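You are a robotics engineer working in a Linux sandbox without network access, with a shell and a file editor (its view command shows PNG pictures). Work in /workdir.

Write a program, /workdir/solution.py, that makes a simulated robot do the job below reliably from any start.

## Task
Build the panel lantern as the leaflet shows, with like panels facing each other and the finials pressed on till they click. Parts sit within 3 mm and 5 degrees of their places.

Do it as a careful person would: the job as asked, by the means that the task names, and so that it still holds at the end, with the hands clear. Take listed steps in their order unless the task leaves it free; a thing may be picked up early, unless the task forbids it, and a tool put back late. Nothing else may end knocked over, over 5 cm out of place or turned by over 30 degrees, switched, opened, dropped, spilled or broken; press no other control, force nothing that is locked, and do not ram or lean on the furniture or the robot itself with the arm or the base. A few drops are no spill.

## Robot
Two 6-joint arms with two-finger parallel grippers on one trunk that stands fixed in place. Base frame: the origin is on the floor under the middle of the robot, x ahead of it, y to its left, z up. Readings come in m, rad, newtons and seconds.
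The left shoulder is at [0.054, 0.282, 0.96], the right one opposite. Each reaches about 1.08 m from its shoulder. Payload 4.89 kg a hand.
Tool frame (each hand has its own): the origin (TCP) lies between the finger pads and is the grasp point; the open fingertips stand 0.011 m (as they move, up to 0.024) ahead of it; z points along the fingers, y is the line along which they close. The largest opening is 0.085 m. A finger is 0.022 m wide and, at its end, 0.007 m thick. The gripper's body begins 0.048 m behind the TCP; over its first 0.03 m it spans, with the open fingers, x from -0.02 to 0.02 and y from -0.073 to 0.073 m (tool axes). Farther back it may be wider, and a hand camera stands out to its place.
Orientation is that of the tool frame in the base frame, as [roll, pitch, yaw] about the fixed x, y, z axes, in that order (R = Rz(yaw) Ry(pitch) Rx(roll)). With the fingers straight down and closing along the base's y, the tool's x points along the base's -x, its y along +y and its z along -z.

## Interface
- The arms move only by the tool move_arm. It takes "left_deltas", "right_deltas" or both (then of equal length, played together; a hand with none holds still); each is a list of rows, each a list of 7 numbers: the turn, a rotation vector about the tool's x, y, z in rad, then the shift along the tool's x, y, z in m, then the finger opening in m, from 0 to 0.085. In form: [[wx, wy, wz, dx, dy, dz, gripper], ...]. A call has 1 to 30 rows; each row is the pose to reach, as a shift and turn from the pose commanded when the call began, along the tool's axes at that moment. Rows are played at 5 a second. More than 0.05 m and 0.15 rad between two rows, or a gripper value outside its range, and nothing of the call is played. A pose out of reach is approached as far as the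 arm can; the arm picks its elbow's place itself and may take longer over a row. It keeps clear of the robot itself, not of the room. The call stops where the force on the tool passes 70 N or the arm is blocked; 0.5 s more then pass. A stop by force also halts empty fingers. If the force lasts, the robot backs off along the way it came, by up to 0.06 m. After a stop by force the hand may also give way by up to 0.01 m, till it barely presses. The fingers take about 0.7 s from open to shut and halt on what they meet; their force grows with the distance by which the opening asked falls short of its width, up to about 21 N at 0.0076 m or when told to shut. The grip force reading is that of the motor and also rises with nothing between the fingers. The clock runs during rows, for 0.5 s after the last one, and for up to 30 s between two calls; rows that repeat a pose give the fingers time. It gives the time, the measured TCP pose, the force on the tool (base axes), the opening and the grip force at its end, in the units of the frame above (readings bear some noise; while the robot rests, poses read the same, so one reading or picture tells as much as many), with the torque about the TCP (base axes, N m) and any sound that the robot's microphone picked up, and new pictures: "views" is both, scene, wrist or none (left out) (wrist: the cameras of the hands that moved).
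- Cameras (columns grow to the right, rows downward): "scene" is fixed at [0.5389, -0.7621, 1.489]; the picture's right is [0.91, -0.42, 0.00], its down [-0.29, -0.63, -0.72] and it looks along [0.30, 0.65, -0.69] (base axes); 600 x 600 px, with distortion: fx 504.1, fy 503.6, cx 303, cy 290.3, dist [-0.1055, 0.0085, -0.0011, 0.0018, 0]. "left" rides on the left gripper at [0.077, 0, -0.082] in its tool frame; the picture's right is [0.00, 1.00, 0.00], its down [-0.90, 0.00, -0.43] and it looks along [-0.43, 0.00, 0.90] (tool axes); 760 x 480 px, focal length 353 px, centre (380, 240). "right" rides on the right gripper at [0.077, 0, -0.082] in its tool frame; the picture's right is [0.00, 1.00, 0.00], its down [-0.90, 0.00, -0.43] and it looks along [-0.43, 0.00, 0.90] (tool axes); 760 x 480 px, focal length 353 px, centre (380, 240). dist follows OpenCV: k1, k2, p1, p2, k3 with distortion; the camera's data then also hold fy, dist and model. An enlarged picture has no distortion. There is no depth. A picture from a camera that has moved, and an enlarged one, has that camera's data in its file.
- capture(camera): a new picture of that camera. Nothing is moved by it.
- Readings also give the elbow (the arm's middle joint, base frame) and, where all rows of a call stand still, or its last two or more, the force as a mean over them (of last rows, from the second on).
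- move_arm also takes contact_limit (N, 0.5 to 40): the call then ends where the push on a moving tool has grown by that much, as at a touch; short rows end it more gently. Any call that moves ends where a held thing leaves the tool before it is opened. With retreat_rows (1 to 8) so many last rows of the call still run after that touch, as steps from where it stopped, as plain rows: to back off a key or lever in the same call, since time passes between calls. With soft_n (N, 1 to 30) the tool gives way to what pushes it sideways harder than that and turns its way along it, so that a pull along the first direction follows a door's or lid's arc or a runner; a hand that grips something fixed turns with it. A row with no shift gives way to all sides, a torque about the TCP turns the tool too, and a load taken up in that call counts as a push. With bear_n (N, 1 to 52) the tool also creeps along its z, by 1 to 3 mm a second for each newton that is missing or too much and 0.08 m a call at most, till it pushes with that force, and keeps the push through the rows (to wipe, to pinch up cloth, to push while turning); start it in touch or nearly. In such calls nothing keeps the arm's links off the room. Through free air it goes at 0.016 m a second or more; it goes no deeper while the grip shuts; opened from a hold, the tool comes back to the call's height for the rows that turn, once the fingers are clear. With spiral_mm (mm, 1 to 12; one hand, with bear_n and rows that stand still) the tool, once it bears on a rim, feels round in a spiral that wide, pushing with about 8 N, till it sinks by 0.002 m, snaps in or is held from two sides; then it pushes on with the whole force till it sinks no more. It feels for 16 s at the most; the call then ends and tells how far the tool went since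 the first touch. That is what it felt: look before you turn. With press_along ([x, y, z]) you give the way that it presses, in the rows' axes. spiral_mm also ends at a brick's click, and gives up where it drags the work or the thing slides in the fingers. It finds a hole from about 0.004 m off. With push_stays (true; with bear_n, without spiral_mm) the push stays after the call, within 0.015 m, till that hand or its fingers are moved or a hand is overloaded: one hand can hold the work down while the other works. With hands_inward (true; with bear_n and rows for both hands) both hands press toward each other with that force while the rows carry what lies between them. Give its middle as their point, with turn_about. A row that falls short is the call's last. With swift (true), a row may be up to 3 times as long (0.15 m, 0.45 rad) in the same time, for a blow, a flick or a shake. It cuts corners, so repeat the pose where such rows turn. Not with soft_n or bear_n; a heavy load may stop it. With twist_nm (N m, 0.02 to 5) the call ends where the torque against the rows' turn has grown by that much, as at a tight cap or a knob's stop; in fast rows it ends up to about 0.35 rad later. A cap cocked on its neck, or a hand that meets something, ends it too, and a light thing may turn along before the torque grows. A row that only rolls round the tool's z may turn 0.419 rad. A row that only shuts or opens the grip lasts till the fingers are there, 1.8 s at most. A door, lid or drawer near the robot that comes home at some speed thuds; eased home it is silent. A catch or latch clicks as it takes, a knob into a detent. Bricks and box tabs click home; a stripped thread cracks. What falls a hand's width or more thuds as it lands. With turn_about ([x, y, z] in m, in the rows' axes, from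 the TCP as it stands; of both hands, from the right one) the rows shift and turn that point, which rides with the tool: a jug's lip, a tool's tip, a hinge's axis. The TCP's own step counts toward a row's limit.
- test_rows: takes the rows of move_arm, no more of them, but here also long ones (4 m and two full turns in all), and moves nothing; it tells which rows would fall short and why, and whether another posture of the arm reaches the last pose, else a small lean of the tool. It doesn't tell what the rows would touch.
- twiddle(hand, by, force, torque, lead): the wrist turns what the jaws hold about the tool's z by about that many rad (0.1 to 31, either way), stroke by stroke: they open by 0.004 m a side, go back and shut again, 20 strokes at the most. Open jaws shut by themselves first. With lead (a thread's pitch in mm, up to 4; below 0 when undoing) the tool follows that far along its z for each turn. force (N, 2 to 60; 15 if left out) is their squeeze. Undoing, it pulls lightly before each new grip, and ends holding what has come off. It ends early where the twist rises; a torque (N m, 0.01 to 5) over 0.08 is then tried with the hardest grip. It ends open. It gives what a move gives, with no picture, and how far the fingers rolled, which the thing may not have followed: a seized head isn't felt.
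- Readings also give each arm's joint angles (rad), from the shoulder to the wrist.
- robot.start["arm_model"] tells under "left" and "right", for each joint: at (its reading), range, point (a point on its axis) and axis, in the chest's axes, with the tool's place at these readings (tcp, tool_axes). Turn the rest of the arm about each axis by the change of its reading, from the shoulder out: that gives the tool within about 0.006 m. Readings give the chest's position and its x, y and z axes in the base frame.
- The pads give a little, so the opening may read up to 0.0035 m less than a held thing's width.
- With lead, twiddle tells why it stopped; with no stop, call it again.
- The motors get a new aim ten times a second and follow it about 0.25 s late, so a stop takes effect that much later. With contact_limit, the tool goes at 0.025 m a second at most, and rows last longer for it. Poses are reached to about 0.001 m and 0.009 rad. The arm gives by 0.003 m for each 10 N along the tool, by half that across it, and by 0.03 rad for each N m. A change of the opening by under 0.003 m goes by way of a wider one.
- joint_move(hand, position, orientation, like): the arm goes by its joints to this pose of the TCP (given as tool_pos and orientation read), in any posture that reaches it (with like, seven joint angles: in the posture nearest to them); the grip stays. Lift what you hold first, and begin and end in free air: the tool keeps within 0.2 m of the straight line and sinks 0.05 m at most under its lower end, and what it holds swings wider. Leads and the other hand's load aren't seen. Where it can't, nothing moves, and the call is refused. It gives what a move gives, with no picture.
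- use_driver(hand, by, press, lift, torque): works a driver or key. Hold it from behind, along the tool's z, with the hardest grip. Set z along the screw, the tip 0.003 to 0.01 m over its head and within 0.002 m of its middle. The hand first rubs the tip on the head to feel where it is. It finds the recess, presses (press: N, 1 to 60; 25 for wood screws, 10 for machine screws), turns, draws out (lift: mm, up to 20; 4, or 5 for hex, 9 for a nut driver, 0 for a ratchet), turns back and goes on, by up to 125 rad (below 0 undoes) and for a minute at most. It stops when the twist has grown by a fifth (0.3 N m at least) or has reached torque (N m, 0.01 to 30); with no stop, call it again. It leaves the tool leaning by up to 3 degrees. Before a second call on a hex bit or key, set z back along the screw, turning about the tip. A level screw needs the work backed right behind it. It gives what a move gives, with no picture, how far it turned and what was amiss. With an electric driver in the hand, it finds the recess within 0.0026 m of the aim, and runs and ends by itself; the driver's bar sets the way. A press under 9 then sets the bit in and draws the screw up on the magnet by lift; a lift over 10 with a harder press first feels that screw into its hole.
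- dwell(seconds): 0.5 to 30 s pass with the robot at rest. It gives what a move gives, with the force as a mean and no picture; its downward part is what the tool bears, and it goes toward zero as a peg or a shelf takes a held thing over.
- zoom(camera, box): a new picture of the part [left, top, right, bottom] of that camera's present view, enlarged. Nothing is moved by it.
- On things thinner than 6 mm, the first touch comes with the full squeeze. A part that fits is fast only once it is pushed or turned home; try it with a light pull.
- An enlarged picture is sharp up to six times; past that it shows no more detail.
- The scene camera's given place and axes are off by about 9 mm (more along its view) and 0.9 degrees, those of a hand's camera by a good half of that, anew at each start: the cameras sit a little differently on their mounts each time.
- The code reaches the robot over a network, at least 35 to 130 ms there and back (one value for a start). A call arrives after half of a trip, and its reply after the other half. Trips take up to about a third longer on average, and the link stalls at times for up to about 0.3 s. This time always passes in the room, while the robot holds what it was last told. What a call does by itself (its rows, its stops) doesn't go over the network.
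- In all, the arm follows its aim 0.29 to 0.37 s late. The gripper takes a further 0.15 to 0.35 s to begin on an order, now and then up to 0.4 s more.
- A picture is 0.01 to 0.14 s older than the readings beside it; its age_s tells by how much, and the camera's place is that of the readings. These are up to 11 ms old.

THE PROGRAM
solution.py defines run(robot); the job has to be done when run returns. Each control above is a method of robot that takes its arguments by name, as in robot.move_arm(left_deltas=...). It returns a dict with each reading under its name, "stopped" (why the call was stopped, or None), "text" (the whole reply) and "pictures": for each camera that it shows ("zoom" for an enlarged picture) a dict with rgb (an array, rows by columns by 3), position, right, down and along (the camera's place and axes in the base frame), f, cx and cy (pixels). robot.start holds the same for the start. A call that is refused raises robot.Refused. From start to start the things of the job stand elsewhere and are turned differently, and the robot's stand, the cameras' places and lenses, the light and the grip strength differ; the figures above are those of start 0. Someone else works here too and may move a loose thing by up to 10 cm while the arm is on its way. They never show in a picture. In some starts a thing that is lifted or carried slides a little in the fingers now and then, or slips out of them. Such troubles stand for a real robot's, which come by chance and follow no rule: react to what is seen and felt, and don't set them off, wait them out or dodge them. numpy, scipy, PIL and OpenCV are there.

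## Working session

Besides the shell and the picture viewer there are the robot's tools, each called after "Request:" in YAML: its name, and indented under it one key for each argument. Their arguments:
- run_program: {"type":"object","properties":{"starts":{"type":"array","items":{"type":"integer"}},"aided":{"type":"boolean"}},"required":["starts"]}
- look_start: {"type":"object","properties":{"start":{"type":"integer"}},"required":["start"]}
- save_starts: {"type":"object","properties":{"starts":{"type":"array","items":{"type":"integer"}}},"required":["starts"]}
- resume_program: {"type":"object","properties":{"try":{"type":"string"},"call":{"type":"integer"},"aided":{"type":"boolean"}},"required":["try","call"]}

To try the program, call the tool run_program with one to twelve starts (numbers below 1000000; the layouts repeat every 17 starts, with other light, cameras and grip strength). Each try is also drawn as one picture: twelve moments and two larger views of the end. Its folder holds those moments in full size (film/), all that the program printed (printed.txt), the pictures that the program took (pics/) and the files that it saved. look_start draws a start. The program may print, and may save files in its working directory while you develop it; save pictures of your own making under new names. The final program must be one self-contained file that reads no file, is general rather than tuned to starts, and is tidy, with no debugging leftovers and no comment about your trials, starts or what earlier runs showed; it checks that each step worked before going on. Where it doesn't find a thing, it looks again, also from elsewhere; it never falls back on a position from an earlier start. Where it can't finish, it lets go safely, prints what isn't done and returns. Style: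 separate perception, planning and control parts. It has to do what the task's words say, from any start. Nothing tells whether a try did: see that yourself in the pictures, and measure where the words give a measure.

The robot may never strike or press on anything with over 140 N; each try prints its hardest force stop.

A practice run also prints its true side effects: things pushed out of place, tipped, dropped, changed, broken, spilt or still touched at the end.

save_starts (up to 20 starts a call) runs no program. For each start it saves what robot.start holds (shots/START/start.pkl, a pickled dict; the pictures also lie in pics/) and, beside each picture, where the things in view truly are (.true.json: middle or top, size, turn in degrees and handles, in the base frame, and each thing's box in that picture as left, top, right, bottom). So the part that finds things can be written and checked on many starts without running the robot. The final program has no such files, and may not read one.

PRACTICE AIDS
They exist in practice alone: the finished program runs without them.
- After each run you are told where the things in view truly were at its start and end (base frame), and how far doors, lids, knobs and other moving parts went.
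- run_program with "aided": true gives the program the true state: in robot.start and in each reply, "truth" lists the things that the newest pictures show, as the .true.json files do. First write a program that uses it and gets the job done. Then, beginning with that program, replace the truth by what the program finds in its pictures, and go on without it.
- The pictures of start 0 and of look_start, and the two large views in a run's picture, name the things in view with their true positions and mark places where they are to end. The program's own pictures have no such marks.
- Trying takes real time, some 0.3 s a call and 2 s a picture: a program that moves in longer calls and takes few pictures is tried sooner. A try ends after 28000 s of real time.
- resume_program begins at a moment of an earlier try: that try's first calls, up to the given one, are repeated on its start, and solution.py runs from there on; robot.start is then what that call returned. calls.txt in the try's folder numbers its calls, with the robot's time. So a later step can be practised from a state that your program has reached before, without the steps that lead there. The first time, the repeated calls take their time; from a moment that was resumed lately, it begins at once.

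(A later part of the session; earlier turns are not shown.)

```bash
cd /workdir/work; cat src/a_geometry.py src/b_parts.py src/c2_scene.py
```

```text
"""Builds the panel lantern: candle, chimney, posts, panels, crown, diffuser and finials.

The hand cameras are calibrated on the lantern's base and all parts are found by fitting their
edges to pictures. Each part is fetched with a planned grasp, measured in the hand just above its
place, felt into it with a light force and checked after the hand has let go.

Lengths are in metres, angles in degrees unless named otherwise, poses are 4 x 4 matrices.
"""
import contextlib
import itertools
import re
from dataclasses import dataclass, field, replace

import cv2
import numpy as np
from scipy import ndimage
from scipy.optimize import least_squares
from scipy.spatial.transform import Rotation

# ======================================================================================
# Geometry: poses and oriented boxes
# ======================================================================================

EX, EY, UP = np.eye(3)


def unit(v):
    return v / np.maximum(np.linalg.norm(v, axis=-1, keepdims=True), 1e-12)


def frame(origin=(0, 0, 0), axes=np.eye(3)):
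    pose = np.tile(np.eye(4), (*np.broadcast_shapes(np.shape(origin)[:-1], np.shape(axes)[:-2]), 1, 1))
    pose[..., :3, :3], pose[..., :3, 3] = axes, origin
    return pose


def shift(x=0.0, y=0.0, z=0.0):
    return frame((x, y, z))


def turn(axis, degrees):
    return frame(axes=Rotation.from_rotvec(np.radians(degrees) * axis).as_matrix())


def apply(pose, points):
    return np.asarray(points) @ pose[:3, :3].T + pose[:3, 3]


def moved(poses, by):
    """The poses displaced by vectors given in the robot's base frame."""
    return frame(poses[..., :3, 3] + by, poses[..., :3, :3])


def displacement(step):
    """The pose for a 6-vector of shift and rotation vector (rad)."""
    return frame(step[..., :3], Rotation.from_rotvec(step[..., 3:]).as_matrix())


def difference(a, b):
    """The 6-vector that leads from pose a to pose b, in a's axes."""
    step = np.linalg.solve(a, b)
    return np.concatenate([step[..., :3, 3], Rotation.from_matrix(step[..., :3, :3]).as_rotvec()], -1)


def between(a, b, step, turn_step=0.1):
    """Poses on the straight way from a (left out) to b, at most a step (m) and a turn step (rad) apart."""
    way = difference(a, b)
    count = int(max(np.linalg.norm(way[:3]) / step, np.linalg.norm(way[3:]) / turn_step) + 0.999) or 1
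    return list(a @ displacement(np.outer(np.arange(1, count + 1) / count, way)))


def angle_between(a, b):
    return np.degrees(np.arccos(np.clip(np.sum(unit(a) * unit(b), axis=-1), -1, 1)))


def ramp(value, low, high):
    return np.clip((value - low) / (high - low), 0, 1)


def box(centre, size, axes=np.eye(3)):
    """A set of one box. A box is five rows: its three axes, its centre and its half sizes."""
    return np.vstack([axes.T, centre, np.multiply(size, 0.5)])[None]


def block(xs, ys, zs):
    spans = np.array([xs, ys, zs], float)
    return box(spans.mean(1), np.ptp(spans, axis=1))


def drum(radius, low, high):
    """An octagonal prism about the z axis, as four boxes."""
    size = (2 * radius * np.cos(np.pi / 8), 2 * radius * np.sin(np.pi / 8), high - low)
    return join(*(box((0, 0, (low + high) / 2), size, turn(UP, 45 * k)[:3, :3]) for k in range(4)))


def beams(start, end, side, width, depth):
    """Boxes between pairs of points; `side` is the direction in which they are `width` wide."""
    along = unit(end - start)
    half = np.stack(np.broadcast_arrays(np.linalg.norm(end - start, axis=-1), width, depth), -1) / 2
    return np.stack(np.broadcast_arrays(along, side, np.cross(along, side), (start + end) / 2, half), -2)


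def join(*sets):
    return np.concatenate([np.zeros((0, 5, 3)), *sets])


def grown(boxes, margin):
    return boxes + np.array([0, 0, 0, 0, margin])[:, None]


def carried(boxes, poses):
    """The boxes as seen from outside the frames (one pose or a stack of them) that hold them."""
    out = np.broadcast_to(boxes, poses.shape[:-2] + boxes.shape).copy()
    out[..., :4, :] = boxes[:, :4] @ poses[..., None, :3, :3].swapaxes(-1, -2)
    out[..., 3, :] += poses[..., None, :3, 3]
    return out


def corners(boxes):
    signs = np.array(list(itertools.product((-1, 1), repeat=3)))
    return (boxes[:, None, 3] + (signs * boxes[:, None, 4]) @ boxes[:, :3]).reshape(-1, 3)


def clearance(moving, fixed, cap=0.03):
    """For each of a stack of box sets, a lower bound (up to cap) of its distance from the fixed boxes."""
    flat = moving.reshape(len(moving) * moving.shape[1], 5, 3)
    span, fixed_span = (np.einsum('ni,nij->nj', b[:, 4], abs(b[:, :3])) for b in (flat, fixed))
    near = np.ones((len(flat), len(fixed)), bool)
    for k in range(3):
        near &= abs(flat[:, None, 3, k] - fixed[:, 3, k]) < span[:, None, k] + fixed_span[:, k] + cap
    first, second = np.nonzero(near)
    result = np.full(len(moving), cap)
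    for at in range(0, len(first), 20000):
        a, b = flat[first[at:at + 20000]], fixed[second[at:at + 20000]]
        crossed = unit(np.cross(a[:, :3, None], b[:, None, :3]).reshape(-1, 9, 3) + 1e-7 * UP)
        axes = np.concatenate([a[:, :3], b[:, :3], crossed], 1)
        gap = abs(axes @ (a[:, 3] - b[:, 3])[..., None])
        for c in (a, b):
            gap -= abs(axes @ c[:, :3].swapaxes(1, 2)) @ c[:, 4, :, None]
        np.minimum.at(result, first[at:at + 20000] // moving.shape[1], gap.max(axis=(1, 2)))
    return result


def first_hits(eye, rays, boxes):
    """How far each unit ray goes from the eye till it meets a box, the very closest ones aside."""
    origin = np.einsum('nij,nj->ni', boxes[:, :3], eye - boxes[:, 3])[..., None]
    speed = boxes[:, :3] @ rays.T
    speed[abs(speed) < 1e-9] = 1e-9
    middle, half = -origin / speed, boxes[:, 4, :, None] / abs(speed)
    enter, leave = (middle - half).max(1), (middle + half).min(1)
    return np.where((enter > 0.02) & (enter + 0.0005 < leave), enter, np.inf).min(0, initial=np.inf)


def hidden(eye, points, boxes):
    return first_hits(eye, unit(points - eye), boxes) < np.linalg.norm(points - eye, axis=1) - 0.0015


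# ======================================================================================
# The kit: shapes of the parts and the plan of the board
# ======================================================================================

PLAIN, PALE, BROWN, DARK, WHITE, GOLD, BLUE, RED = range(8)  # materials; a plain edge may have any colour


class Shape:
    """A part's solid (boxes) and its edges. Its frame is in the middle of its underside, z up."""

    def __init__(self, name, hue, symmetry, spacing=0.003):
        self.name, self.hue, self.spacing = name, hue, spacing
        self.turns = np.array([turn(UP, 360 * k / symmetry) for k in range(symmetry)])
        self.boxes = join()
        self.creases = np.zeros((0, 14))  # point, tangent, two face normals, sharp, hue
        self.flanks = np.zeros((0, 5))  # radius, height, radial and axial normal, hue

    @property
    def height(self):
        return corners(self.boxes)[:, 2].max()

    def reversible(self):
        """Declares the part to be the same upside down."""
        self.turns = np.concatenate([self.turns, self.turns @ shift(z=self.height) @ turn(EX, 180)])
        return self

    def solid(self, *boxes):
        self.boxes = join(self.boxes, *boxes)
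        return self

    def edge(self, points, tangents, normals_a, normals_b, hue, sharp=True):
        columns = np.broadcast_arrays(points, tangents, normals_a, normals_b)
        self.creases = np.vstack([self.creases, np.hstack([*columns, np.tile([sharp, hue], (len(points), 1))])])
        return self

    def line(self, a, b, normal_a, normal_b, hue=PLAIN, spacing=None):
        a, b = np.array(a), np.array(b)
        count = max(2, round(np.linalg.norm(b - a) / (spacing or self.spacing)))
        return self.edge(a + np.outer((np.arange(count) + 0.75) / (count + 0.5), b - a), unit(b - a),
                         normal_a, normal_b, hue)

    def rim(self, half, height, facing, hue=PLAIN, centre=(0, 0), hole=False, spacing=None):
        """The four edges of a level rectangle whose face looks up (facing 1) or down (-1)."""
        middle, half = np.array([*centre, height]), np.r_[half * np.ones(2), 0]
        for out, along in ((EX, EY), (-EX, EY), (EY, EX), (-EY, EX)):
            self.line(middle + (out - along) * half, middle + (out + along) * half, facing * UP,
                      -out if hole else out, hue, spacing)
        return self

    def slab(self, half, low, high, hue=PLAIN, underside=True):
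        hx, hy = half * np.ones(2)
        self.solid(block((-hx, hx), (-hy, hy), (low, high))).rim(half, high, 1, hue)
        if underside:
            self.rim(half, low, -1, hue)
        for sx, sy in itertools.product((-1, 1), repeat=2):
            if high - low > 0.008:
                self.line((sx * hx, sy * hy, low), (sx * hx, sy * hy, high), sx * EX, sy * EY, hue)
        return self

    def circle(self, radius, height, below, above, hue, sharp=True, centre=(0, 0)):
        """A round edge between two faces, whose normals are given as (radial, axial)."""
        angles = np.linspace(0, 2 * np.pi, max(12, round(2 * np.pi * radius / min(self.spacing, 0.004))), False)
        out = np.c_[np.cos(angles), np.sin(angles), 0 * angles]
        return self.edge(radius * out + [*centre, height], np.cross(UP, out), below[0] * out + below[1] * UP,
                         above[0] * out + above[1] * UP, hue, sharp)

    def lathe(self, profile, hue):
        """A turned surface from (radius, height) points that run upward."""
        profile = np.array(profile)
        steps = np.diff(profile, axis=0)
        normals = unit(steps[:, ::-1] * [1, -1])
        for start, step, normal in zip(profile, steps, normals):
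            count = max(1, round(np.linalg.norm(step) / self.spacing))
            if abs(normal[0]) > 0.2:
                points = start + np.outer((np.arange(count) + 0.5) / count, step)
                self.flanks = np.vstack([self.flanks, np.c_[points, np.tile([*normal, hue], (count, 1))]])
        for (radius, height), below, above in zip(profile[1:], normals, normals[1:]):
            self.circle(radius, height, below, above, hue, sharp=below @ above < 0.5)
        return self

    def outline(self, eye):
        """The edge points that face the eye, each with the normal of its plane of sight (outward at
        the silhouette), its hue and whether it is on the silhouette."""
        points, tangents, a, b = (self.creases[:, k:k + 3] for k in (0, 3, 6, 9))
        sight = unit(eye - points)
        shows_a, shows_b = np.sum(a * sight, 1) > 0, np.sum(b * sight, 1) > 0
        outer = shows_a != shows_b
        normals = np.cross(tangents, sight)
        keep = (outer | (shows_a & (self.creases[:, 12] > 0))) & (np.linalg.norm(normals, axis=1) > 0.2)
        normals = unit(normals) * np.sign(np.sum(normals * (a + b), 1) + 1e-12)[:, None]
        found = [np.c_[points, normals, self.creases[:, 13], outer][keep]]
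        radius, height, radial, axial, hue = self.flanks.T
        cosine = (radial * radius - axial * (eye[2] - height)) / (radial * np.hypot(*eye[:2]) + 1e-9)
        for side in (-1, 1):
            angle = np.arctan2(eye[1], eye[0]) + side * np.arccos(np.clip(cosine, -1, 1))
            c, s = np.cos(angle), np.sin(angle)
            found.append(np.c_[radius * c, radius * s, height, radial * c, radial * s, axial, hue,
                               np.ones_like(c)][abs(cosine) < 0.9])
        found = np.vstack(found)
        return found[:, :3], found[:, 3:6], found[:, 6].astype(int), found[:, 7] > 0


PITCH = 0.058  # from the lantern's axis to the posts, in x and in y
QUADRANTS = ((1, -1), (1, 1), (-1, -1), (-1, 1))
TENON, SHOULDER, POST_HEIGHT = 0.020, 0.140, 0.162  # heights on a post
PANEL_WIDTH, PANEL_HEIGHT, PANEL_THICKNESS = 0.105, 0.119, 0.0024
RING_HEIGHT, CROWN_HEIGHT, PLUG_HEIGHT, SLOT_DEPTH = 0.008, 0.010, 0.008, 0.022


def base_shape():
    """The base has its frame on its top face."""
    shape = Shape('base', DARK, 4, 0.006).rim(0.075, 0, 1)
    shape.solid(block((-0.075, 0.075), (-0.075, 0.075), (-0.026, 0)), drum(0.0225, 0, RING_HEIGHT))
    for quadrant in QUADRANTS:
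        shape.rim(0.0066, 0, 1, centre=np.multiply(quadrant, PITCH), hole=True, spacing=0.003)
    return shape


def crown_shape():
    shape = Shape('crown', DARK, 4, 0.006)
    for height, facing in ((0, -1), (CROWN_HEIGHT, 1)):
        shape.rim(0.075, height, facing).rim(0.0422, height, facing, hole=True)
        for quadrant in QUADRANTS:
            shape.circle(0.005, height, (-1, 0), (0, facing), PLAIN, centre=np.multiply(quadrant, PITCH))
    return shape.solid(*carried(block((-0.075, 0.075), (0.042, 0.075), (0, CROWN_HEIGHT)), shape.turns)).reversible()


def post_shape():
    shape = Shape('post', BROWN, 4, 0.005).slab(0.006, 0, TENON).slab(0.009, TENON, SHOULDER)
    for quarter, side in itertools.product(shape.turns, (-1, 1)):
        ends = apply(quarter, [(0.009, side * 0.0018, TENON), (0.009, side * 0.0018, SHOULDER)])
        shape.line(*ends, quarter[:3, 0], quarter[:3, 0], spacing=0.008)
    shape.spacing = 0.002
    shape.lathe([(0.004, SHOULDER), (0.004, 0.158), (0.00275, POST_HEIGHT), (0, POST_HEIGHT)], PLAIN)
    return shape.solid(drum(0.004, SHOULDER, POST_HEIGHT))


def panel_shape(name, hue):
    half = np.array([PANEL_WIDTH, PANEL_THICKNESS]) / 2
    return Shape(name, hue, 2, 0.005).slab(half, 0, PANEL_HEIGHT, hue).reversible()


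def slot_shape():
    """The pair of strips between which a panel stands in the rack."""
    shape = Shape('slot', BROWN, 2, 0.004)
    for middle in (-0.0057, 0.0057):
        shape.solid(box((0, middle, SLOT_DEPTH / 2), (0.09, 0.0074, SLOT_DEPTH)))
        shape.rim((0.045, 0.0037), SLOT_DEPTH, 1, centre=(0, middle))
    return shape


def candle_shape():
    """The candle's side takes the colour of what it stands on, so only its top counts as white."""
    shape = Shape('candle', WHITE, 24).lathe([(0, 0), (0.019, 0), (0.019, 0.0216)], PLAIN)
    shape.circle(0.019, 0.0216, (1, 0), (0, 1), WHITE)
    shape.spacing = 0.002
    shape.lathe([(0.003, 0.0245), (0.0049, 0.0294), (0.0008, 0.0425)], GOLD)
    return shape.solid(drum(0.019, 0, 0.0216), box((0, 0, 0.0323), (0.005, 0.005, 0.0214)))


def chimney_shape():
    shape = Shape('chimney', WHITE, 24, 0.004).lathe([(0, 0), (0.0254, 0), (0.0254, 0.0748), (0, 0.0748)], WHITE)
    shape.circle(0.023, 0.0748, (-1, 0), (0, 1), PLAIN).circle(0.023, 0, (0, -1), (-1, 0), PLAIN)
    return shape.solid(drum(0.0254, 0, 0.0748)).reversible()


def diffuser_shape():
    shape = Shape('diffuser', WHITE, 4, 0.004).slab(0.046, PLUG_HEIGHT, 0.0097, WHITE)
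    shape.spacing = 0.002
    shape.lathe([(0.006, 0.016), (0.0089, 0.016), (0.0089, 0.027), (0, 0.027)], GOLD)
    return shape.solid(block((-0.041, 0.041), (-0.041, 0.041), (0, PLUG_HEIGHT)), drum(0.0089, 0.016, 0.027))


def finial_shape():
    profile = [(0, 0), (0.01, 0), (0.01, 0.0167), (0.0062, 0.0224), (0.0025, 0.0248), (0, 0.0248)]
    shape = Shape('finial', GOLD, 24, 0.002).lathe(profile, GOLD)
    return shape.solid(drum(0.01, 0, 0.018), box((0, 0, 0.0214), (0.005, 0.005, 0.0068)))


def leaflet_shape():
    """The leaflet leans back from its lower edge, whose middle is its origin."""
    slope = turn(EY, 36)
    shape = Shape('leaflet', WHITE, 1, 0.008)
    face, top = -slope[:3, 0], 0.3 * slope[:3, 2]
    shape.line(-0.21 * EY, 0.21 * EY, face, -unit(face + slope[:3, 2]), WHITE)
    for side in (-EY, EY):
        shape.line(0.21 * side, 0.21 * side + top, face, unit(0.1 * side - face), WHITE)
    return shape.solid(carried(block((0, 0.004), (-0.21, 0.21), (0, 0.33)), slope),
                       block((0.06, 0.2), (-0.21, 0.21), (0, 0.08)))


BASE, CROWN, POST, SLOT, LEAFLET = base_shape(), crown_shape(), post_shape(), slot_shape(), leaflet_shape()
CANDLE, CHIMNEY, DIFFUSER, FINIAL = candle_shape(), chimney_shape(), diffuser_shape(), finial_shape()
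BLUE_PANEL, RED_PANEL = panel_shape('blue panel', BLUE), panel_shape('red panel', RED)

# The board, in a frame on the middle of the base's top face.
TABLE_LEVEL, BOARD_LEVEL = -0.038, -0.026
TABLE_X, TABLE_Y = (-0.26, 0.28), (-0.62, 0.58)
BOARD_X, BOARD_Y = (-0.195, 0.095), (-0.41, 0.41)
RACK_X = [-0.1495 + 0.065 * k for k in range(4)]
CROWN_REST = shift(-0.005, -0.2, -0.014)
POST_RESTS = [shift(x, 0.3, -0.024) for x in RACK_X]
PANEL_RESTS = [shift(x, 0.19, BOARD_LEVEL) @ turn(UP, 90) for x in RACK_X]
ROOM = join(  # the table, the board, and what may stand beyond the table's ends
    block((TABLE_X[0], 1), (-1.5, 1.5), (-0.3, TABLE_LEVEL)), block(BOARD_X, BOARD_Y, (TABLE_LEVEL, BOARD_LEVEL)),
    block((-1.2, 1), (0.75, 1.5), (-0.2, 1.2)), block((-1.2, 1), (-1.5, -0.78), (-0.2, 1.2)))
HOLDERS = Shape('holders', BROWN, 1).solid(
    block((-0.085, 0.085), (-0.02, 0.02), (BOARD_LEVEL, -0.016)),
    block((-0.02, 0.02), (-0.085, 0.085), (BOARD_LEVEL, -0.016)),
    block((-0.17, 0.066), (0.284, 0.316), (BOARD_LEVEL, -0.004)),
    *(block((-0.09, 0.08), (y - 0.005, y + 0.005), (BOARD_LEVEL, -0.012)) for y in (-0.236, -0.164)),
    *(box((-0.1505, y, -0.022), (0.006, 0.006, 0.008)) for y in (-0.28, -0.22, -0.16, -0.1)))


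# ======================================================================================
# The scene: what is known to stand where
# ======================================================================================

@dataclass(eq=False)
class Part:
    shape: Shape
    pose: np.ndarray
    astray: bool = False  # whether it has fallen, and lies by chance

    @property
    def boxes(self):
        return carried(self.shape.boxes, self.pose)

    @property
    def middle(self):
        return apply(self.pose, UP * self.shape.height / 2)

    @property
    def points(self):
        """The corners of a box round the part, and its middle."""
        own = corners(self.shape.boxes)
        return np.vstack([apply(self.pose, corners(block(*zip(own.min(0), own.max(0))))), self.middle])


class Scene:
    def __init__(self):
        self.site, self.base = None, Part(BASE, None)  # the board's frame; the base starts out in it
        self.parts = []
        self.built = {}  # (shape, number of its place) -> part
        self.unexplored = block((0.55, 1.5), (-1, 1), (0.5, 0.96))  # space to keep out of till it is seen

    def lay_out(self, site, panels=(RED_PANEL,) * 4):
        """Puts the board at this site, with the base and the full racks on it."""
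        self.site = self.base.pose = site
        plan = [(HOLDERS, np.eye(4)), *zip(panels, PANEL_RESTS), *((SLOT, rest) for rest in PANEL_RESTS),
                *((POST, rest) for rest in POST_RESTS)]
        self.parts = [self.base, *(Part(shape, site @ rest) for shape, rest in plan)]

    def loose(self, shape):
        return [part for part in self.parts if part.shape is shape and part not in self.built.values()]

    def things(self, *without):
        return join(*(part.boxes for part in self.parts if part not in without))

    def obstacles(self, *without):
        room = join() if self.site is None else carried(ROOM, self.site)
        return join(room, self.unexplored, self.things(*without))

    def floor(self, x, y):
        """The points on the board or the table at these places of the board's plan."""
        on_board = (x > BOARD_X[0]) & (x < BOARD_X[1]) & (abs(y) < BOARD_Y[1])
        return apply(self.site, np.stack([x, y, np.where(on_board, BOARD_LEVEL, TABLE_LEVEL)], -1))
```

```bash
cd /workdir/work; cat src/d2_survey.py src/d3_fallen.py
```

```text
# ======================================================================================
# Perception: finding the board, calibrating the cameras, finding loose parts
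# ======================================================================================

def find_board(views, level=0.76, cell=0.004):
    """The board's rough frame, from matching its plan to a map of light wood; None if it isn't seen."""
    xs, ys = np.arange(0.3, 1.4, cell), np.arange(-0.9, 0.9, cell)
    points = np.stack([*np.meshgrid(xs, ys, indexing='ij'), np.full((len(xs), len(ys)), level)], -1)
    wood = np.zeros(points.shape[:2], np.float32)
    for view in views:
        pixels, _, inside = view.project(points)
        colours = view.colours(pixels)
        wood += (inside & (colours.max(-1) > 60)) * (2 * likeness(colours, PALE) - 1)
    grid = np.stack(np.meshgrid(*(cell * np.arange(-n, n + 1) for n in (75, 125)), 0, indexing='ij'), -1)[:, :, 0]
    best, site = 0.35, None
    for heading in range(-30, 31, 2):
        x, y, _ = np.moveaxis(apply(turn(UP, -heading), grid), -1, 0)
        beyond = np.maximum(abs(x - np.mean(BOARD_X)) - np.ptp(BOARD_X) / 2, abs(y) - BOARD_Y[1])
        crown = np.maximum(abs(x - CROWN_REST[0, 3]), abs(y - CROWN_REST[1, 3]))
        plan = (beyond < 0) * 2.0 - (beyond < 0.04)
        plan[(np.maximum(abs(x), abs(y)) < 0.075) | ((crown < 0.075) & (crown > 0.042))] = -2
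        plan[(y > 0.12) & (y < 0.35) & (beyond < 0)] = 0
        match = cv2.matchTemplate(np.clip(wood, -1, 1), plan.astype(np.float32), cv2.TM_CCORR) / abs(plan).sum()
        i, j = np.unravel_index(match.argmax(), match.shape)
        if match[i, j] > best:
            best, site = match[i, j], shift(xs[i + 75], ys[j + 125], level + 0.018) @ turn(UP, heading)
    return site


def calibrate(views, site, obstacles):
    """Corrects the cameras' mounts and the arms' offsets so that all views agree on the base and the
    crown. Returns the poses of these two, or None if too few views bear them out."""
    cameras = list(dict.fromkeys(view.camera for view in views))
    sigma = np.r_[0.02, 0.02, 0.01, 0.001, 0.001, 0.05, 0.003, 0.003, 0.0003, 0.03,
                  np.tile(np.repeat([0.006, 0.012, 0.001, 0.001], 3), len(cameras))]

    def unpack(scaled):
        """Sets the cameras' corrections and gives the poses."""
        v = scaled * sigma
        for camera, (error, offset) in zip(cameras, v[10:].reshape(-1, 2, 6)):
            camera.error, camera.offset = displacement(error), site @ displacement(offset) @ np.linalg.inv(site)
        base = site @ displacement(v[:6])
        return {BASE: base, CROWN: base @ CROWN_REST @ displacement(np.r_[v[6:9], 0, 0, v[9]])}

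    def misfits(scaled):
        poses = unpack(scaled)
        wanted = np.array([poses[shape] for _, shape, _, _ in sightings])
        misses = difference(np.array([view.pose @ seen for view, _, seen, _ in sightings]), wanted)
        return np.r_[scaled, np.einsum('nij,nj->ni', [root for *_, root in sightings], misses).ravel()]

    state = np.zeros(len(sigma))
    for metres, degrees in ((0.007, 1.0), (0.0015, 0.4)):
        sightings, poses = [], unpack(state)
        for view, shape in itertools.product(views, (BASE, CROWN)):
            found = fit(shape, poses[shape], [view], carried(obstacles, poses[BASE]), metres, degrees)
            if found.score > 0.45 and found.count > 60:
                root = np.linalg.cholesky(found.information + 1e-3 * np.eye(6)).T
                sightings.append((view, shape, np.linalg.solve(view.pose, found.pose), root))
        if min(len({view for view, *_ in sightings if view.camera is camera}) for camera in cameras) < 2:
            return None
        state = least_squares(misfits, state, loss='soft_l1', max_nfev=30).x
    return unpack(state)


def find_leaflet(views, scene):
    """The leaflet, as the place behind the board where its sheet covers most white."""
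    sheet = np.array([(0.59 * up, 0.21 * across, 0.81 * up) for up in (0.012, 0.05, 0.12) for across in (-0.93, 0, 0.93)])
    round_it = np.vstack([sheet[:3] - 0.025 * EX, sheet[3::3] - 0.03 * EY, sheet[5::3] + 0.03 * EY])
    rng = np.random.default_rng(0)
    best, spread = np.array([0.2, 0, 0]), np.array([0.08, 0.25, 0.25])
    for _ in range(4):
        trials = np.vstack([best, best + spread * rng.normal(size=(1500, 3))])
        poses = scene.site @ displacement(np.insert(trials, [2, 2, 2], [TABLE_LEVEL, 0, 0], axis=1))
        points = np.vstack([sheet, round_it]) @ poses[:, :3, :3].swapaxes(1, 2) + poses[:, None, :3, 3]
        white = share_of(WHITE, points, views, scene.things())
        votes = white[:, :len(sheet)].mean(1) - white[:, len(sheet):].mean(1)
        best, spread = trials[votes.argmax()], 0.4 * spread
    if votes.max() < 0.2:
        return None
    return Part(LEAFLET, fit(LEAFLET, poses[votes.argmax()], views, scene.things(), (0.01, 0.01, 0.001), (0.1, 0.1, 3)).pose)


def share_of(hue, points, views, known):
    """For a 2-d array of points, the share of the views that show this material there."""
    votes, seen = np.zeros((2, *points.shape[:2]))
    for view in views:
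        pixels, free = view.uncovered(points, known)
        votes += free * likeness(view.colours(pixels), hue)
        seen += free
    return votes / (seen + 0.4)


def spots(shape, views, scene, cell=0.005):
    """Places on the table where there may be such a part, the likeliest first."""
    height, size = BULK[shape]
    floor = scene.floor(*np.meshgrid(np.arange(*TABLE_X, cell), np.arange(*TABLE_Y, cell)))
    share = share_of(shape.hue, floor + height * UP, views, scene.things())
    inner, outer = (ndimage.gaussian_filter(share, width * size / cell, mode='constant') for width in (0.3, 0.9))
    blob = inner - 0.7 * outer
    peaks = (blob == ndimage.maximum_filter(blob, round(size / cell))) & (blob > 0.12)
    return floor[peaks][np.argsort(-blob[peaks])]


def rack_colours(views, scene):
    """The shapes of the panels in the rack: the two that look bluest are the blue ones."""
    face = np.array([(x, 0, z) for x in (-0.035, 0, 0.035) for z in (0.05, 0.08, 0.11)])
    blueness = []
    for panel in scene.loose(RED_PANEL):
        others = scene.things(panel)
        points = apply(panel.pose, face)[None]
        blueness.append(np.sum(share_of(BLUE, points, views, others) - share_of(RED, points, views, others)))
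    return [BLUE_PANEL if rank >= 2 else RED_PANEL for rank in np.argsort(np.argsort(blueness))]


def resting(shape, tilts, headings=(0,), radius=None):
    """Ways in which a part comes to rest: a pose on the floor, and how many degrees it may be off."""
    rests = [(turn(UP, heading) @ shift(z=0.0002 * tilt), (tilt, tilt, 15)) for tilt in tilts for heading in headings]
    if radius:
        rests += [(turn(UP, heading) @ shift(z=radius) @ turn(EY, 90) @ shift(z=-shape.height / 2), (4, 4, 15))
                  for heading in range(0, 180 if shape is CHIMNEY else 360, 45)]
    return rests


# The height and the width of each loose part's bulk.
BULK = {DIFFUSER: (0.009, 0.08), CHIMNEY: (0.035, 0.045), CANDLE: (0.02, 0.035), FINIAL: (0.012, 0.016)}
RESTS = {DIFFUSER: resting(DIFFUSER, [8], (0, 30, 60)), CHIMNEY: resting(CHIMNEY, (1, 10), radius=0.025),
         CANDLE: resting(CANDLE, (1, 14), radius=0.019), FINIAL: resting(FINIAL, [1], radius=0.01)}
SURE = 0.5  # the least score of a fit that is believed


def identify(shape, spot, views, known):
    """The best fit of a part that rests near this point of the floor."""
    spread = 0.003 + 0.1 * BULK[shape][1]
    near = sorted((view for view in views if view.project(spot, 10)[2]),
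                  key=lambda view: np.linalg.norm(view.eye - spot) / view.focal)[:4]
    best = Fit(None)
    for rest, degrees in RESTS[shape]:
        guess = Part(shape, moved(rest, spot))
        found = fit(shape, guess.pose, near, known, (spread, spread, 0.004), degrees, frame(guess.middle))
        if found.score > best.score + 0.02:
            best = found
        if best.score > 0.78:
            break
    return best


def find_parts(shape, count, places, views, scene):
    """Adds up to so many parts of this shape to the scene, from these places. Returns the new parts."""
    found = []
    for spot in places:
        found.append(identify(shape, spot, views, scene.things()))
        if sum(result.score > 0.65 for result in found) == count:
            break
    parts = []
    for result in sorted(found, key=lambda result: -result.score):
        if result.score > SURE and len(parts) < count:
            part = Part(shape, result.pose)
            if all(np.linalg.norm(part.middle - other.middle) > 0.018 for other in scene.parts):
                parts.append(part)
                scene.parts.append(part)
    return parts


# By how much a part that others are set on may have shifted (m) and turned since it was last seen.
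PLAY = {BASE: ((0.001, 0.001, 0.0006), (0.1, 0.1, 0.5)), POST: (0.0006, (0.8, 0.8, 3)), CROWN: (0.001, 0.5),
        SLOT: (0.001, (0.1, 0.1, 0.3))}


def refit(part, views, scene, metres, degrees, pivot=None, least=SURE, shifts=(0,)):
    """Updates a part's pose from the views, if the fit is believed, and returns the fit. A close fit
    is kept unless a looser one, which starts from one of the shifts, is clearly better."""
    known, pivot = scene.things(part), frame(part.middle) if pivot is None else pivot
    best = fit(part.shape, part.pose, views, known, metres, degrees, pivot)
    bar = best.score + 0.05
    for by in shifts:
        found = fit(part.shape, moved(part.pose, by), views, known, np.multiply(metres, 2.5),
                    np.multiply(degrees, 2.5), moved(pivot, by))
        if found.score > bar and found.count > 0.5 * best.count:
            best, bar = found, found.score
    if best.score > least:
        part.pose = best.pose
    return best


def refit_supports(parts, views, scene):
    return [refit(part, views, scene, *PLAY[part.shape], part.pose, least=0.35) for part in parts]


# ======================================================================================
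# Perception: finding a part that has fallen and may lie any way
# ======================================================================================

# Moves about a part's middle after which it may look much the same, beginning with none.
LOOKALIKES = {POST: [shift(z=along) @ turn(EX, over) @ turn(UP, about)
                     for along in (0, -0.017, 0.017) for over in (0, 180) for about in (0, 45)],
              CROWN: [turn(UP, 0)],
              **dict.fromkeys((BLUE_PANEL, RED_PANEL), [turn(EY, 0), turn(EY, 90)]),
              **dict.fromkeys(BULK, [turn(EX, 0), turn(EX, 90), turn(EY, 90), turn(EX, 180)])}


def skin(shape, count, rng):
    """Points spread over a shape's surface, counted from its middle, and the normals there."""
    half = shape.boxes[:, 4]
    areas = (half.prod(1, keepdims=True) / half).ravel()
    which, axis = np.divmod(rng.choice(len(areas), count, p=areas / areas.sum()), 3)
    boxes, local, each = shape.boxes[which], rng.uniform(-1, 1, (count, 3)), np.arange(count)
    local[each, axis] = np.sign(local[each, axis])
    points = boxes[:, 3] + np.einsum('ni,nij->nj', local * boxes[:, 4], boxes[:, :3])
    return points - shape.height / 2 * UP, local[each, axis, None] * boxes[each, axis]


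def evidence(shape, view, scene):
    """Maps of the pixels that speak for such a part being there, of those that speak against it, and of
    how far from the camera it could be seen."""
    alike = join(*(part.boxes for part in scene.parts if part.shape.hue == shape.hue))
    ranges, to_alike = view.ranges(scene.things()), view.ranges(alike)
    screened = (cv2.dilate(ranges, np.ones((9, 9))) + 0.003 < to_alike) & (to_alike < 1)
    match = likeness(cv2.GaussianBlur(view.rgb, (0, 0), 1) * view.camera.gain, shape.hue)
    return match * (screened | (view.covered(alike) == 0)), 1 - match, ranges


def hunt(shape, near, spread, views, scene):
    """The part within about `spread` of a point that rests on something and covers most of its material
    in the views, and its vote. Trial poses are bred against ever sharper pictures."""
    rng = np.random.default_rng(0)
    maps = [evidence(shape, view, scene) for view in views]
    solid = join(scene.things(), carried(ROOM[:2], scene.site))
    size, lowered = np.ptp(corners(shape.boxes), axis=0).max(), shift(z=-shape.height / 2)
    poses = frame(near + spread * rng.normal(size=(15000, 3)) * [1, 1, 0.7], Rotation.random(15000, rng).as_matrix())
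    for progress in np.linspace(0, 1, 16):
        step = 0.25 * 0.05 ** progress
        points, normals = skin(shape, round(25 + 275 * progress), rng)
        points = points @ poses[:, :3, :3].swapaxes(1, 2) + poses[:, None, :3, 3]
        normals = normals @ poses[:, :3, :3].swapaxes(1, 2)
        gaps = clearance(carried(shape.boxes, poses @ lowered), solid)
        votes = -0.25 * ramp(abs(gaps) - 0.3 * step * size, 0.002, 0.022)
        for view, (pro, contra, ranges) in zip(views, maps):
            usual = np.linalg.norm(view.eye - near)
            blur = 2 * round(0.5 * step * size * view.focal / usual) + 1
            balance = cv2.stackBlur(np.float32(pro - (0.3 + 0.5 * progress) * contra), (blur, blur))
            pixels, sights = np.float32(view.project(points)[0]), view.eye - points
            value, free = (cv2.remap(each, pixels, None, cv2.INTER_NEAREST) for each in (balance, ranges))
            distance = np.maximum(np.linalg.norm(sights, axis=2), 0.08)
            areas = np.maximum(np.sum(normals * sights, axis=2), 0) * usual ** 2 / distance ** 3
            votes += 4 * np.mean(value * areas * (distance < free + 0.002), axis=1) / len(views)
        best = poses[np.argsort(-votes)[:round(200 - 160 * progress)]]
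        steps = step * rng.normal(size=(1200, 6)) * np.repeat([0.5 * size, 2.5], 3) * rng.uniform(0.3, 1, (1200, 1))
        poses = np.concatenate([best, best[rng.integers(len(best), size=len(steps))] @ displacement(steps)])
    return Part(shape, best[0] @ lowered), votes.max()


def settle(part, views, scene):
    """The best fit of a part whose pose is known roughly, and which may be turned in a way that looks alike."""
    shape, known, raised = part.shape, scene.things(part), shift(z=part.shape.height / 2)
    fits = []
    for turned in LOOKALIKES[shape]:
        found = Fit(part.pose @ raised @ turned @ np.linalg.inv(raised))
        for metres, degrees in ((0.005, 6), (0.002, 2)):
            found = fit(shape, found.pose, views, known, metres, degrees, found.pose @ raised)
        fits.append(found)
    best = max(fits, key=lambda found: found.score)
    return replace(best, pose=max(best.pose @ shape.turns, key=lambda pose: pose[2, 2]))
```

```bash
cd /workdir/work; cat src/e1_grasps.py
```

```text
# ======================================================================================
# Planning: where the parts belong, and how to take them there
# ======================================================================================

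BUILD_ORDER = [(CANDLE, 0), (CHIMNEY, 0), *((POST, k) for k in range(4)), (BLUE_PANEL, 0), (BLUE_PANEL, 1),
               (RED_PANEL, 2), (RED_PANEL, 3), (CROWN, 0), (DIFFUSER, 0), *((FINIAL, k) for k in range(4))]
SLOTS = ((0, 1), (2, 3), (0, 2), (1, 3))  # the pairs of posts between which the panels go
PANELS = (BLUE_PANEL, RED_PANEL)
CROWN_LEVEL = SHOULDER - TENON
# By how much each part sinks into its place, and at which height over it it is measured.
SINKING = {CANDLE: (RING_HEIGHT, 0.033), CHIMNEY: (RING_HEIGHT, 0.067), POST: (TENON, 0.045),
           **{panel: (CROWN_LEVEL, 0.149) for panel in PANELS}, CROWN: (POST_HEIGHT - SHOULDER, 0.046),
           DIFFUSER: (PLUG_HEIGHT, 0.033), FINIAL: (0.012, 0.034)}
# How far above its place a panel may be let go and by how much it may lean, the gentlest way first.
PANEL_STYLES = ((0, 0), (0.012, 0), (0.024, 0), (0.024, 1.5), (0.04, 2), (0.055, 2.5), (0.07, 2.8), (0.07, 3.2))


def drawn_seat(shape, number):
    """A part's place in the frame of the base."""
    posts = np.multiply(QUADRANTS, PITCH)
    if shape in PANELS:
        a, b = posts[list(SLOTS[number])]
        return shift(*(a + b) / 2) @ turn(UP, 90 * (a[0] == b[0]))
    return {POST: shift(*posts[number], -TENON), CROWN: shift(z=CROWN_LEVEL),
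            DIFFUSER: shift(z=CROWN_LEVEL + CROWN_HEIGHT - PLUG_HEIGHT),
            FINIAL: shift(*posts[number], CROWN_LEVEL + CROWN_HEIGHT)}.get(shape, np.eye(4))


def spanning(frame_near, drawn, measured):
    """The frame, shifted and turned on the level, that lays the drawn points best on the measured ones."""
    a, b = (points[:, :2] - points[:, :2].mean(0) for points in (drawn, apply(np.linalg.inv(frame_near), measured)))
    turned = frame_near @ turn(UP, np.degrees(np.arctan2(np.sum(a[:, 0] * b[:, 1] - a[:, 1] * b[:, 0]), np.sum(a * b))))
    return moved(turned, (measured - apply(turned, drawn)).mean(0) * [1, 1, 0])


class Spot:
    """A plain place where a part may be set down. Its pose is given in the frame of its support, if any."""

    posts, aside, styles = (), 0, ((0, 0),)

    def __init__(self, shape, pose, depth=0.008, supports=()):
        self.shape, self.pose, self.supports = shape, pose, supports
        self.depth, self.hover = depth, depth + SLIDE + 0.01

    @property
    def home(self):
        """The part's pose when it is in."""
        return self.supports[0].pose @ self.pose if self.supports else self.pose

    @property
    def mouth(self):
        """The part's pose when it begins to go in."""
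        return moved(self.home, self.depth * UP)

    @property
    def points(self):
        """The region where the part meets its place, to be looked at."""
        own = Part(self.shape, self.mouth).points
        low, high = own.min(0), own.max(0)
        return corners(block(*zip(low - (0.008, 0.008, 0), (*high[:2] + 0.008, low[2] + 0.025))))

    def leaning(self, lean, pose):
        """The motion that tips things toward the robot, about the lower edge of a panel at this pose.
        At the end of the arm's reach a panel goes in like that, and its posts give way with it."""
        return pose @ turn(EX * np.sign(pose[0, 1]), lean) @ np.linalg.inv(pose)

    def track(self, drop=0.0, lean=0.0):
        """The part's poses on its way in: to be measured, hovering, entering, engaged and to be let go."""
        home, mouth = self.home, self.mouth
        hovering = moved(self.leaning(2.8 * lean, mouth) @ mouth, (self.hover - self.depth) * UP)
        inside = np.array([moved(mouth, -min(0.03, 0.7 * self.depth) * UP), moved(home, drop * UP)])
        return np.array([moved(hovering, self.aside), hovering, self.leaning(2 * lean, mouth) @ mouth,
                         *self.leaning(lean, home) @ inside])

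    def holds(self, part):
        """Whether the part sits here. It cannot be too low, so that is put down to the pictures."""
        offset = part.middle - Part(self.shape, self.home).middle
        offset[2] = max(offset[2] - 0.0007, 0)
        tilt = angle_between((part.pose @ self.shape.turns)[:, :3, 2], self.home[:3, 2]).min()
        return np.linalg.norm(offset) < 0.0027 and tilt < 4.2


class Seat(Spot):
    """A part's place on the lantern, as given by the parts that are there already."""

    def __init__(self, scene, shape, number):
        self.scene, self.shape, self.number = scene, shape, number
        self.depth, self.hover = SINKING[shape]
        posts = {CROWN: range(4), FINIAL: [number]}.get(shape, SLOTS[number] if shape in PANELS else [])
        self.posts = [scene.built[POST, k] for k in posts]
        self.supports = [scene.built[CROWN, 0] if shape in (DIFFUSER, FINIAL) else scene.base, *self.posts]
        self.drawn_posts = np.array([drawn_seat(POST, k)[:3, 3] for k in posts])
        if shape in PANELS:
            self.aside, self.styles = 0.022 * unit(scene.base.pose[:3, 3] - self.home[:3, 3]), PANEL_STYLES

    @property
    def tops(self):
        return np.array([apply(post.pose, POST_HEIGHT * UP) for post in self.posts])

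    @property
    def home(self):
        frame_below = self.supports[0].pose @ np.linalg.inv(drawn_seat(self.supports[0].shape, 0))
        home = frame_below @ drawn_seat(self.shape, self.number)
        if self.shape is FINIAL:  # its pin has some play in the crown
            return moved(home, np.clip((self.tops[0] - home[:3, 3]) * [1, 1, 0], -0.0012, 0.0012))
        return home

    @property
    def mouth(self):
        """Posts have some play, so it is their pins or the tops of their grooves that count."""
        if len(self.posts) < 2:
            return super().mouth
        meeting = self.tops
        if self.shape in PANELS:
            grooves = [post.pose @ POST.turns @ (0.007, 0, SHOULDER, 1) for post in self.posts]
            meeting = np.array([min(ends[:, :3], key=lambda end: np.linalg.norm(end - meeting.mean(0))) for ends in grooves])
        below = spanning(self.scene.base.pose, self.drawn_posts, meeting)
        return moved(below @ drawn_seat(self.shape, self.number), self.depth * UP)


@dataclass(eq=False)
class Handling:
    """A family of grips."""
    width: float  # of the part between the pads
    opening: float
    grips: np.ndarray = None  # tool poses in the part's frame
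    costs: np.ndarray = None
    pitches: np.ndarray = None  # of the tool from its grip as it takes the part, which then swings into line
    sag: float = 0.0  # by which the part may hang lower for that
    rise: float = 1.0  # how far up the empty hand goes for each length that it is drawn back


def handling(shape, width, tilts, floors, overshoots=(0.009,), spots=(np.eye(4),), spare=0.018, toll=0):
    """All grips that lean by one of the tilts, with the pads' lowest corner at one of the floors and
    their tips so far past one of the spots. What comes earlier in each list is preferred."""
    found, breadth = [], np.ptp(corners(shape.boxes)[:, 0])
    for tilt, roll, *options in itertools.product(tilts, (0, 180), *map(enumerate, (floors, overshoots, spots))):
        ranks, (floor, overshoot, spot) = zip(*options)
        height = floor + overshoot * np.cos(np.radians(tilt)) + FINGER_WIDTH / 2 * np.sin(np.radians(tilt))
        grip = spot @ shift(z=height) @ turn(EY, -tilt) @ FINGERS_DOWN @ turn(UP, roll)
        cost = toll + np.dot(ranks, (0.3, 0.4, 0)) + 1.3 * abs(spot[0, 3]) / breadth + ((tilt - 30) / 55) ** 2
        found.append((grip @ shift(z=overshoot - fingertips(width)), cost))
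    grips, costs = map(np.array, zip(*found))
    free = clearance(carried(hand_boxes(width + 0.004), grips), shape.boxes) > 0.002
    return Handling(width, width + spare, grips[free], costs[free], np.tile(np.eye(4), (free.sum(), 1, 1)))


def scooping(opening=0.02):
    """Shallow grips on the edges of a panel that lies low. The hand is pitched to keep off the floor
    as one finger goes under the edge."""
    half, found = PANEL_WIDTH / 2, []
    edges = [*(shift(x, 0, PANEL_HEIGHT) for x in (0, -0.03)),
             *(shift(-half, 0, z) @ turn(EY, -slant) for z in (0.06, 0.09) for slant in (90, 55)),
             shift(0.005 - half, 0, PANEL_HEIGHT - 0.005) @ turn(EY, -45)]
    for edge, roll, depth, pitch in itertools.product(edges, (0, 180), (0.016, 0.011, 0.007), (0, 15, 27, 36, 45, 54)):
        to_edge = shift(z=fingertips(PANEL_THICKNESS) - depth)
        grip = edge @ FINGERS_DOWN @ turn(UP, roll) @ np.linalg.inv(to_edge)
        for sign in (-1, 1):
            pitched = to_edge @ turn(EX, sign * pitch) @ shift(y=sign * 0.007) @ np.linalg.inv(to_edge)
            if clearance(carried(whole_hand(opening), (grip @ pitched)[None]), RED_PANEL.boxes) > 0.001:
                found.append((grip, 3 - 100 * depth + (pitch / 45) ** 2, pitched))
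    return Handling(PANEL_THICKNESS, opening, *map(np.array, zip(*found)), sag=0.085, rise=0)


HANDLING = {
    CANDLE: handling(CANDLE, 0.038, range(0, 91, 15), [0.0095]),
    CHIMNEY: handling(CHIMNEY, 0.0508, range(0, 91, 15), [0.035]),
    POST: handling(POST, 0.018, (25, 40, 55, 70, 80, 90), (0.1, 0.075), (0.009, 0.004)),
    CROWN: handling(CROWN, 0.033, range(0, 61, 15), [-0.004], [0], [shift(y=-0.0586), shift(y=0.0586)]),
    DIFFUSER: handling(DIFFUSER, 0.018, range(0, 61, 15), [0.012], spots=[turn(UP, by) for by in range(0, 90, 15)]),
    FINIAL: handling(FINIAL, 0.02, (22, *range(0, 136, 15)), [0.003], (0.009, 0.006, 0.003), [shift(), shift(0.005)]),
    **dict.fromkeys(PANELS, handling(RED_PANEL, PANEL_THICKNESS, (0, 15, 30, 45, 55, 65, 71, 76),
                                     PANEL_HEIGHT - np.array([0.048, 0.036, 0.026, 0.018, 0.011]),
                                     spots=[shift(x) for x in (0, -0.015, -0.028, -0.04)]))}
MAKESHIFT = {  # further grips, for parts that are astray or hemmed in
    POST: handling(POST, 0.018, range(45, 136, 15), (0.09, 0.115, 0.07, 0.05, 0.03), (0.004, -0.001), spare=0.009, toll=1),
    CROWN: handling(CROWN, 0.033, range(0, 46, 15), (-0.004, 0.0025), [0],
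                    [shift(x, y) for x in (0, -0.02, 0.02) for y in (-0.0586, 0.0586)], spare=0.011, toll=1),
    FINIAL: handling(FINIAL, 0.02, range(50, 131, 10), (0.003, -0.001, -0.005), (0.005, 0.002), spare=0.009, toll=3),
    **dict.fromkeys(PANELS, scooping())}
LEAST_REACH = 0.004


def withdrawn(poses, share=1.0, rise=1.0):
    """The tool poses drawn back and up in the plane of the pads, from where the hand comes to a part."""
    closing = poses[..., :3, 1]
    return moved(poses, 0.06 * share * unit(rise * unit(UP - closing * closing[..., 2:]) - poses[..., :3, 2]))


def reach_cost(slack):
    return np.where(slack > LEAST_REACH, 2 * ramp(slack, 0.06, 0) ** 2 + 3 * ramp(slack, 0.01, 0), np.inf)


def station_costs(side, how, shut, obstacles):
    """The cost of each track of tool poses, at whose last pose a part is taken or left."""
    opened = np.stack([withdrawn(shut[:, -1], share, how.rise) for share in (0, 0.4, 1)], 1)
    costs = reach_cost(joints_for(side, np.concatenate([shut, opened], 1))[1].min(1))
    for stations, opening in ((opened, how.opening), (shut, how.width)):
        for fingers, least, ample in ((True, 0.0008, 0.005), (False, 0.003, 0.014)):
            live = np.isfinite(costs)
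            stack = stations[live].reshape(-1, 4, 4)
            bulk = carried(finger_boxes(opening), stack) if fingers else arm_boxes(side, stack, hand_boxes(opening))
            gaps = clearance(bulk, obstacles, ample).reshape(-1, stations.shape[1]).min(1)
            costs[live] += np.where(gaps > least, (0.3 if fingers else 0.7) * ramp(gaps, ample, least), np.inf)
    return costs


def best_turns(side, how, track, turns, grips, obstacles):
    """For each grip, which of a part's equivalent turns suits the arm best on this track, and its cost."""
    tools = track @ turns[:, None] @ grips[:, None, None]
    costs = station_costs(side, how, tools.reshape(-1, *track.shape), obstacles).reshape(tools.shape[:2])
    costs += 0.05 * abs(joints_for(side, tools[:, :, -1])[0] - joints_for(side, HOMES[side])[0]).sum(-1)
    costs += 0.5 * (turns[:, 2, 2] < 0)
    return turns[costs.argmin(1)], costs.min(1)


def free_height(part, obstacles):
    """How far a part has to go straight up to be free."""
    heights = np.array([0.015, 0.02, 0.03, 0.045, 0.06, 0.09, 0.12, 0.135, 0.15, 0.16])
    lifted = carried(part.shape.boxes, moved(part.pose, np.outer(heights, UP)))
    return min(heights[clearance(lifted, obstacles) > 0.006], default=heights[-1])


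@dataclass
class Transfer:
    cost: float
    side: str
    part: Part
    how: Handling
    grip: np.ndarray  # the tool's pose in the part's frame, after the part's turn at either end
    pick_turn: np.ndarray
    pitch: np.ndarray  # of the tool as it takes the part
    lift: float
    place: Spot = None
    place_turn: np.ndarray = None
    style: tuple = (0, 0)

    @property
    def pick(self):
        return self.part.pose @ self.pick_turn @ self.grip @ self.pitch

    def approach(self, share=1.0):
        return withdrawn(self.pick, share, self.how.rise)

    @property
    def lifted(self):
        return moved(self.pick, self.lift * UP)

    @property
    def track(self):
        return self.place.track(*self.style) @ self.place_turn

    def adapt(self, grip):
        """Takes a bolder style if this grip leaves too little reach. Returns whether the place is in reach."""
        def slack(style):
            return joints_for(self.side, replace(self, style=style).track @ grip)[1].min()

        bolder = [style for style in self.place.styles if style >= self.style]
        self.style = max(bolder, key=lambda style: min(slack(style), 1.5 * LEAST_REACH))
        return slack(self.style) > 0

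    def resembles(self, other):
        return self.side == other.side and distance_between(self.grip @ self.pitch, other.grip @ other.pitch) < 0.03


def plan_picks(part, obstacles):
    """The ways in which the arms can take the part."""
    shape, height, picks = part.shape, free_height(part, obstacles) + SLIDE, []
    for how in filter(None, (HANDLING[shape], MAKESHIFT.get(shape))):
        track = moved(part.pose, np.outer((1, 0.25, 0), (height + how.sag) * UP))
        for side in SIDES:
            turns, costs = best_turns(side, how, track, shape.turns, how.grips @ how.pitches, obstacles)
            picks += [Transfer(cost, side, part, how, *option, height + how.sag)
                      for cost, *option in zip(costs + how.costs, how.grips, turns, how.pitches) if cost < np.inf]
        if picks and not part.astray:
            break
    return picks


def plan_transfers(picks, place, obstacles):
    """The picks by which a part can also be taken to this place, the best first."""
    transfers, families = [], dict.fromkeys((pick.side, pick.how) for pick in picks)
    for style, (side, how) in itertools.product(place.styles, families):
        toll, bound = np.dot(style, (80, 0.5)), min((transfer.cost for transfer in transfers), default=np.inf)
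        chosen = [pick for pick in picks if (pick.side, pick.how) == (side, how) and pick.cost + toll < bound + 1]
        if chosen:
            grips = np.array([pick.grip for pick in chosen])
            turns, costs = best_turns(side, how, place.track(*style), place.shape.turns, grips, obstacles)
            transfers += [replace(pick, cost=pick.cost + cost + toll, place=place, place_turn=place_turn, style=style)
                          for pick, place_turn, cost in zip(chosen, turns, costs) if cost < np.inf]
    return sorted(transfers, key=lambda transfer: transfer.cost)


DRAG_LENGTHS = (0.012, 0.03, 0.06, 0.09, 0.12, 0.16, 0.22)
DRAG_TURNS = np.array([turn(UP, heading) @ turn(EY, -tilt) @ FINGERS_DOWN @ turn(UP, roll) @ shift(z=-fingertips(0))
                       for heading in range(0, 360, 30) for tilt in (0, 22, 45, 60, 74) for roll in (0, 180)])


def touches_on(part, site):
    """Tool poses in which the shut fingertips rest on top of a part."""
    eyes = [part.middle + share * (point - part.middle) + UP for point in part.points for share in (0.4, 0.75)]
    tops = [eye - UP * drop for eye in eyes if (drop := first_hits(eye, -UP[None], part.boxes)[0]) < np.inf]
    turns = frame(axes=site[:3, :3]) @ DRAG_TURNS
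    turns = moved(turns, np.outer(abs(turns[:, 2, 0]), FINGER_WIDTH / 2 * UP))
    return np.concatenate([moved(turns, top) for top in np.unique(np.round(tops, 3), axis=0)])


def plan_drags(part, scene):
    """Ways to drag a part to where it can be taken, the shortest first: the arm, its pose and its shift."""
    obstacles, touches = scene.obstacles(part), touches_on(part, scene.site)
    least = min(clearance(part.boxes[None], obstacles)[0], 0) - 0.002
    for length, heading in itertools.product(DRAG_LENGTHS, range(0, 360, 30)):
        by = length * (scene.site @ turn(UP, heading))[:3, 0]
        steps = np.outer(np.linspace(1, 0, 2 + int(length / 0.02)), by)
        there = replace(part, pose=moved(part.pose, by))
        if (apply(np.linalg.inv(scene.site), there.middle)[0] < TABLE_X[0] + 0.025
                or clearance(carried(part.boxes, frame(steps)), obstacles).min() < least
                or len(plan_picks(there, obstacles)) < 5):
            continue
        tracks = np.stack([withdrawn(moved(touches, by)), *(moved(touches, step) for step in steps)], 1)
        ahead = ((touches @ shift(z=fingertips(0)))[:, :3, 3] - part.middle) @ unit(by)
        for side in SIDES:
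            costs = station_costs(side, Handling(0, 0), tracks, obstacles) + 2 * touches[:, 2, 2] + 10 * abs(ahead + 0.015)
            if costs.min() < np.inf:
                yield side, touches[costs.argmin()], by


def finished_lantern(scene):
    return join(*(carried(shape.boxes, scene.base.pose @ drawn_seat(shape, k)) for shape, k in BUILD_ORDER))


def holder_spots(scene, part):
    """The empty places in the holders that take such a part. A panel may also stand on its side."""
    shape, spots = part.shape, []
    if shape in PANELS:
        sideways = shift(z=PANEL_WIDTH / 2) @ turn(EY, 90) @ shift(z=-PANEL_HEIGHT / 2)
        spots = [Spot(shape, way, SLOT_DEPTH, [slot]) for way in (np.eye(4), sideways) for slot in scene.loose(SLOT)]
    elif shape is POST:
        spots = [Spot(shape, scene.site @ rest, TENON) for rest in POST_RESTS]
    elif shape is CROWN:
        spots = [Spot(shape, scene.site @ CROWN_REST)]
    return [spot for spot in spots if not spot.holds(part)
            and clearance(carried(shape.boxes, spot.track()[:2]), scene.things(part)).min() > 0.005]


def floor_spots(scene, part):
    """Places for the part on the board in front of the base: the most open ones upright, then as it lies."""
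    floor = scene.floor(*np.reshape(np.meshgrid((-0.165, -0.135), np.arange(-0.33, 0.09, 0.03)), (2, -1)))
    floor = floor[np.linalg.norm(floor - part.middle, axis=1) > 0.05]
    ways = [turn(EX, 90), turn(EX, -90)] if part.shape is POST else [np.eye(4)]
    for axes in (*((scene.site @ way)[:3, :3] for way in ways), *[part.pose[:3, :3]] * (part.shape in BULK)):
        there = Part(part.shape, frame(axes=axes))
        foot = (*there.middle[:2], corners(there.boxes)[:, 2].min())
        poses = moved(there.pose, floor - foot)
        room = clearance(carried(part.shape.boxes, poses), scene.things(part), 0.04)
        best = np.argsort(0.1 * abs(floor[:, 1]) - room)[:3]
        yield from (Spot(part.shape, poses[k]) for k in best if room[k] > 0.012)


def free_spots(scene, part):
    return [*holder_spots(scene, part), *(floor_spots(scene, part) if part.shape in (POST, *BULK) else ())]
```

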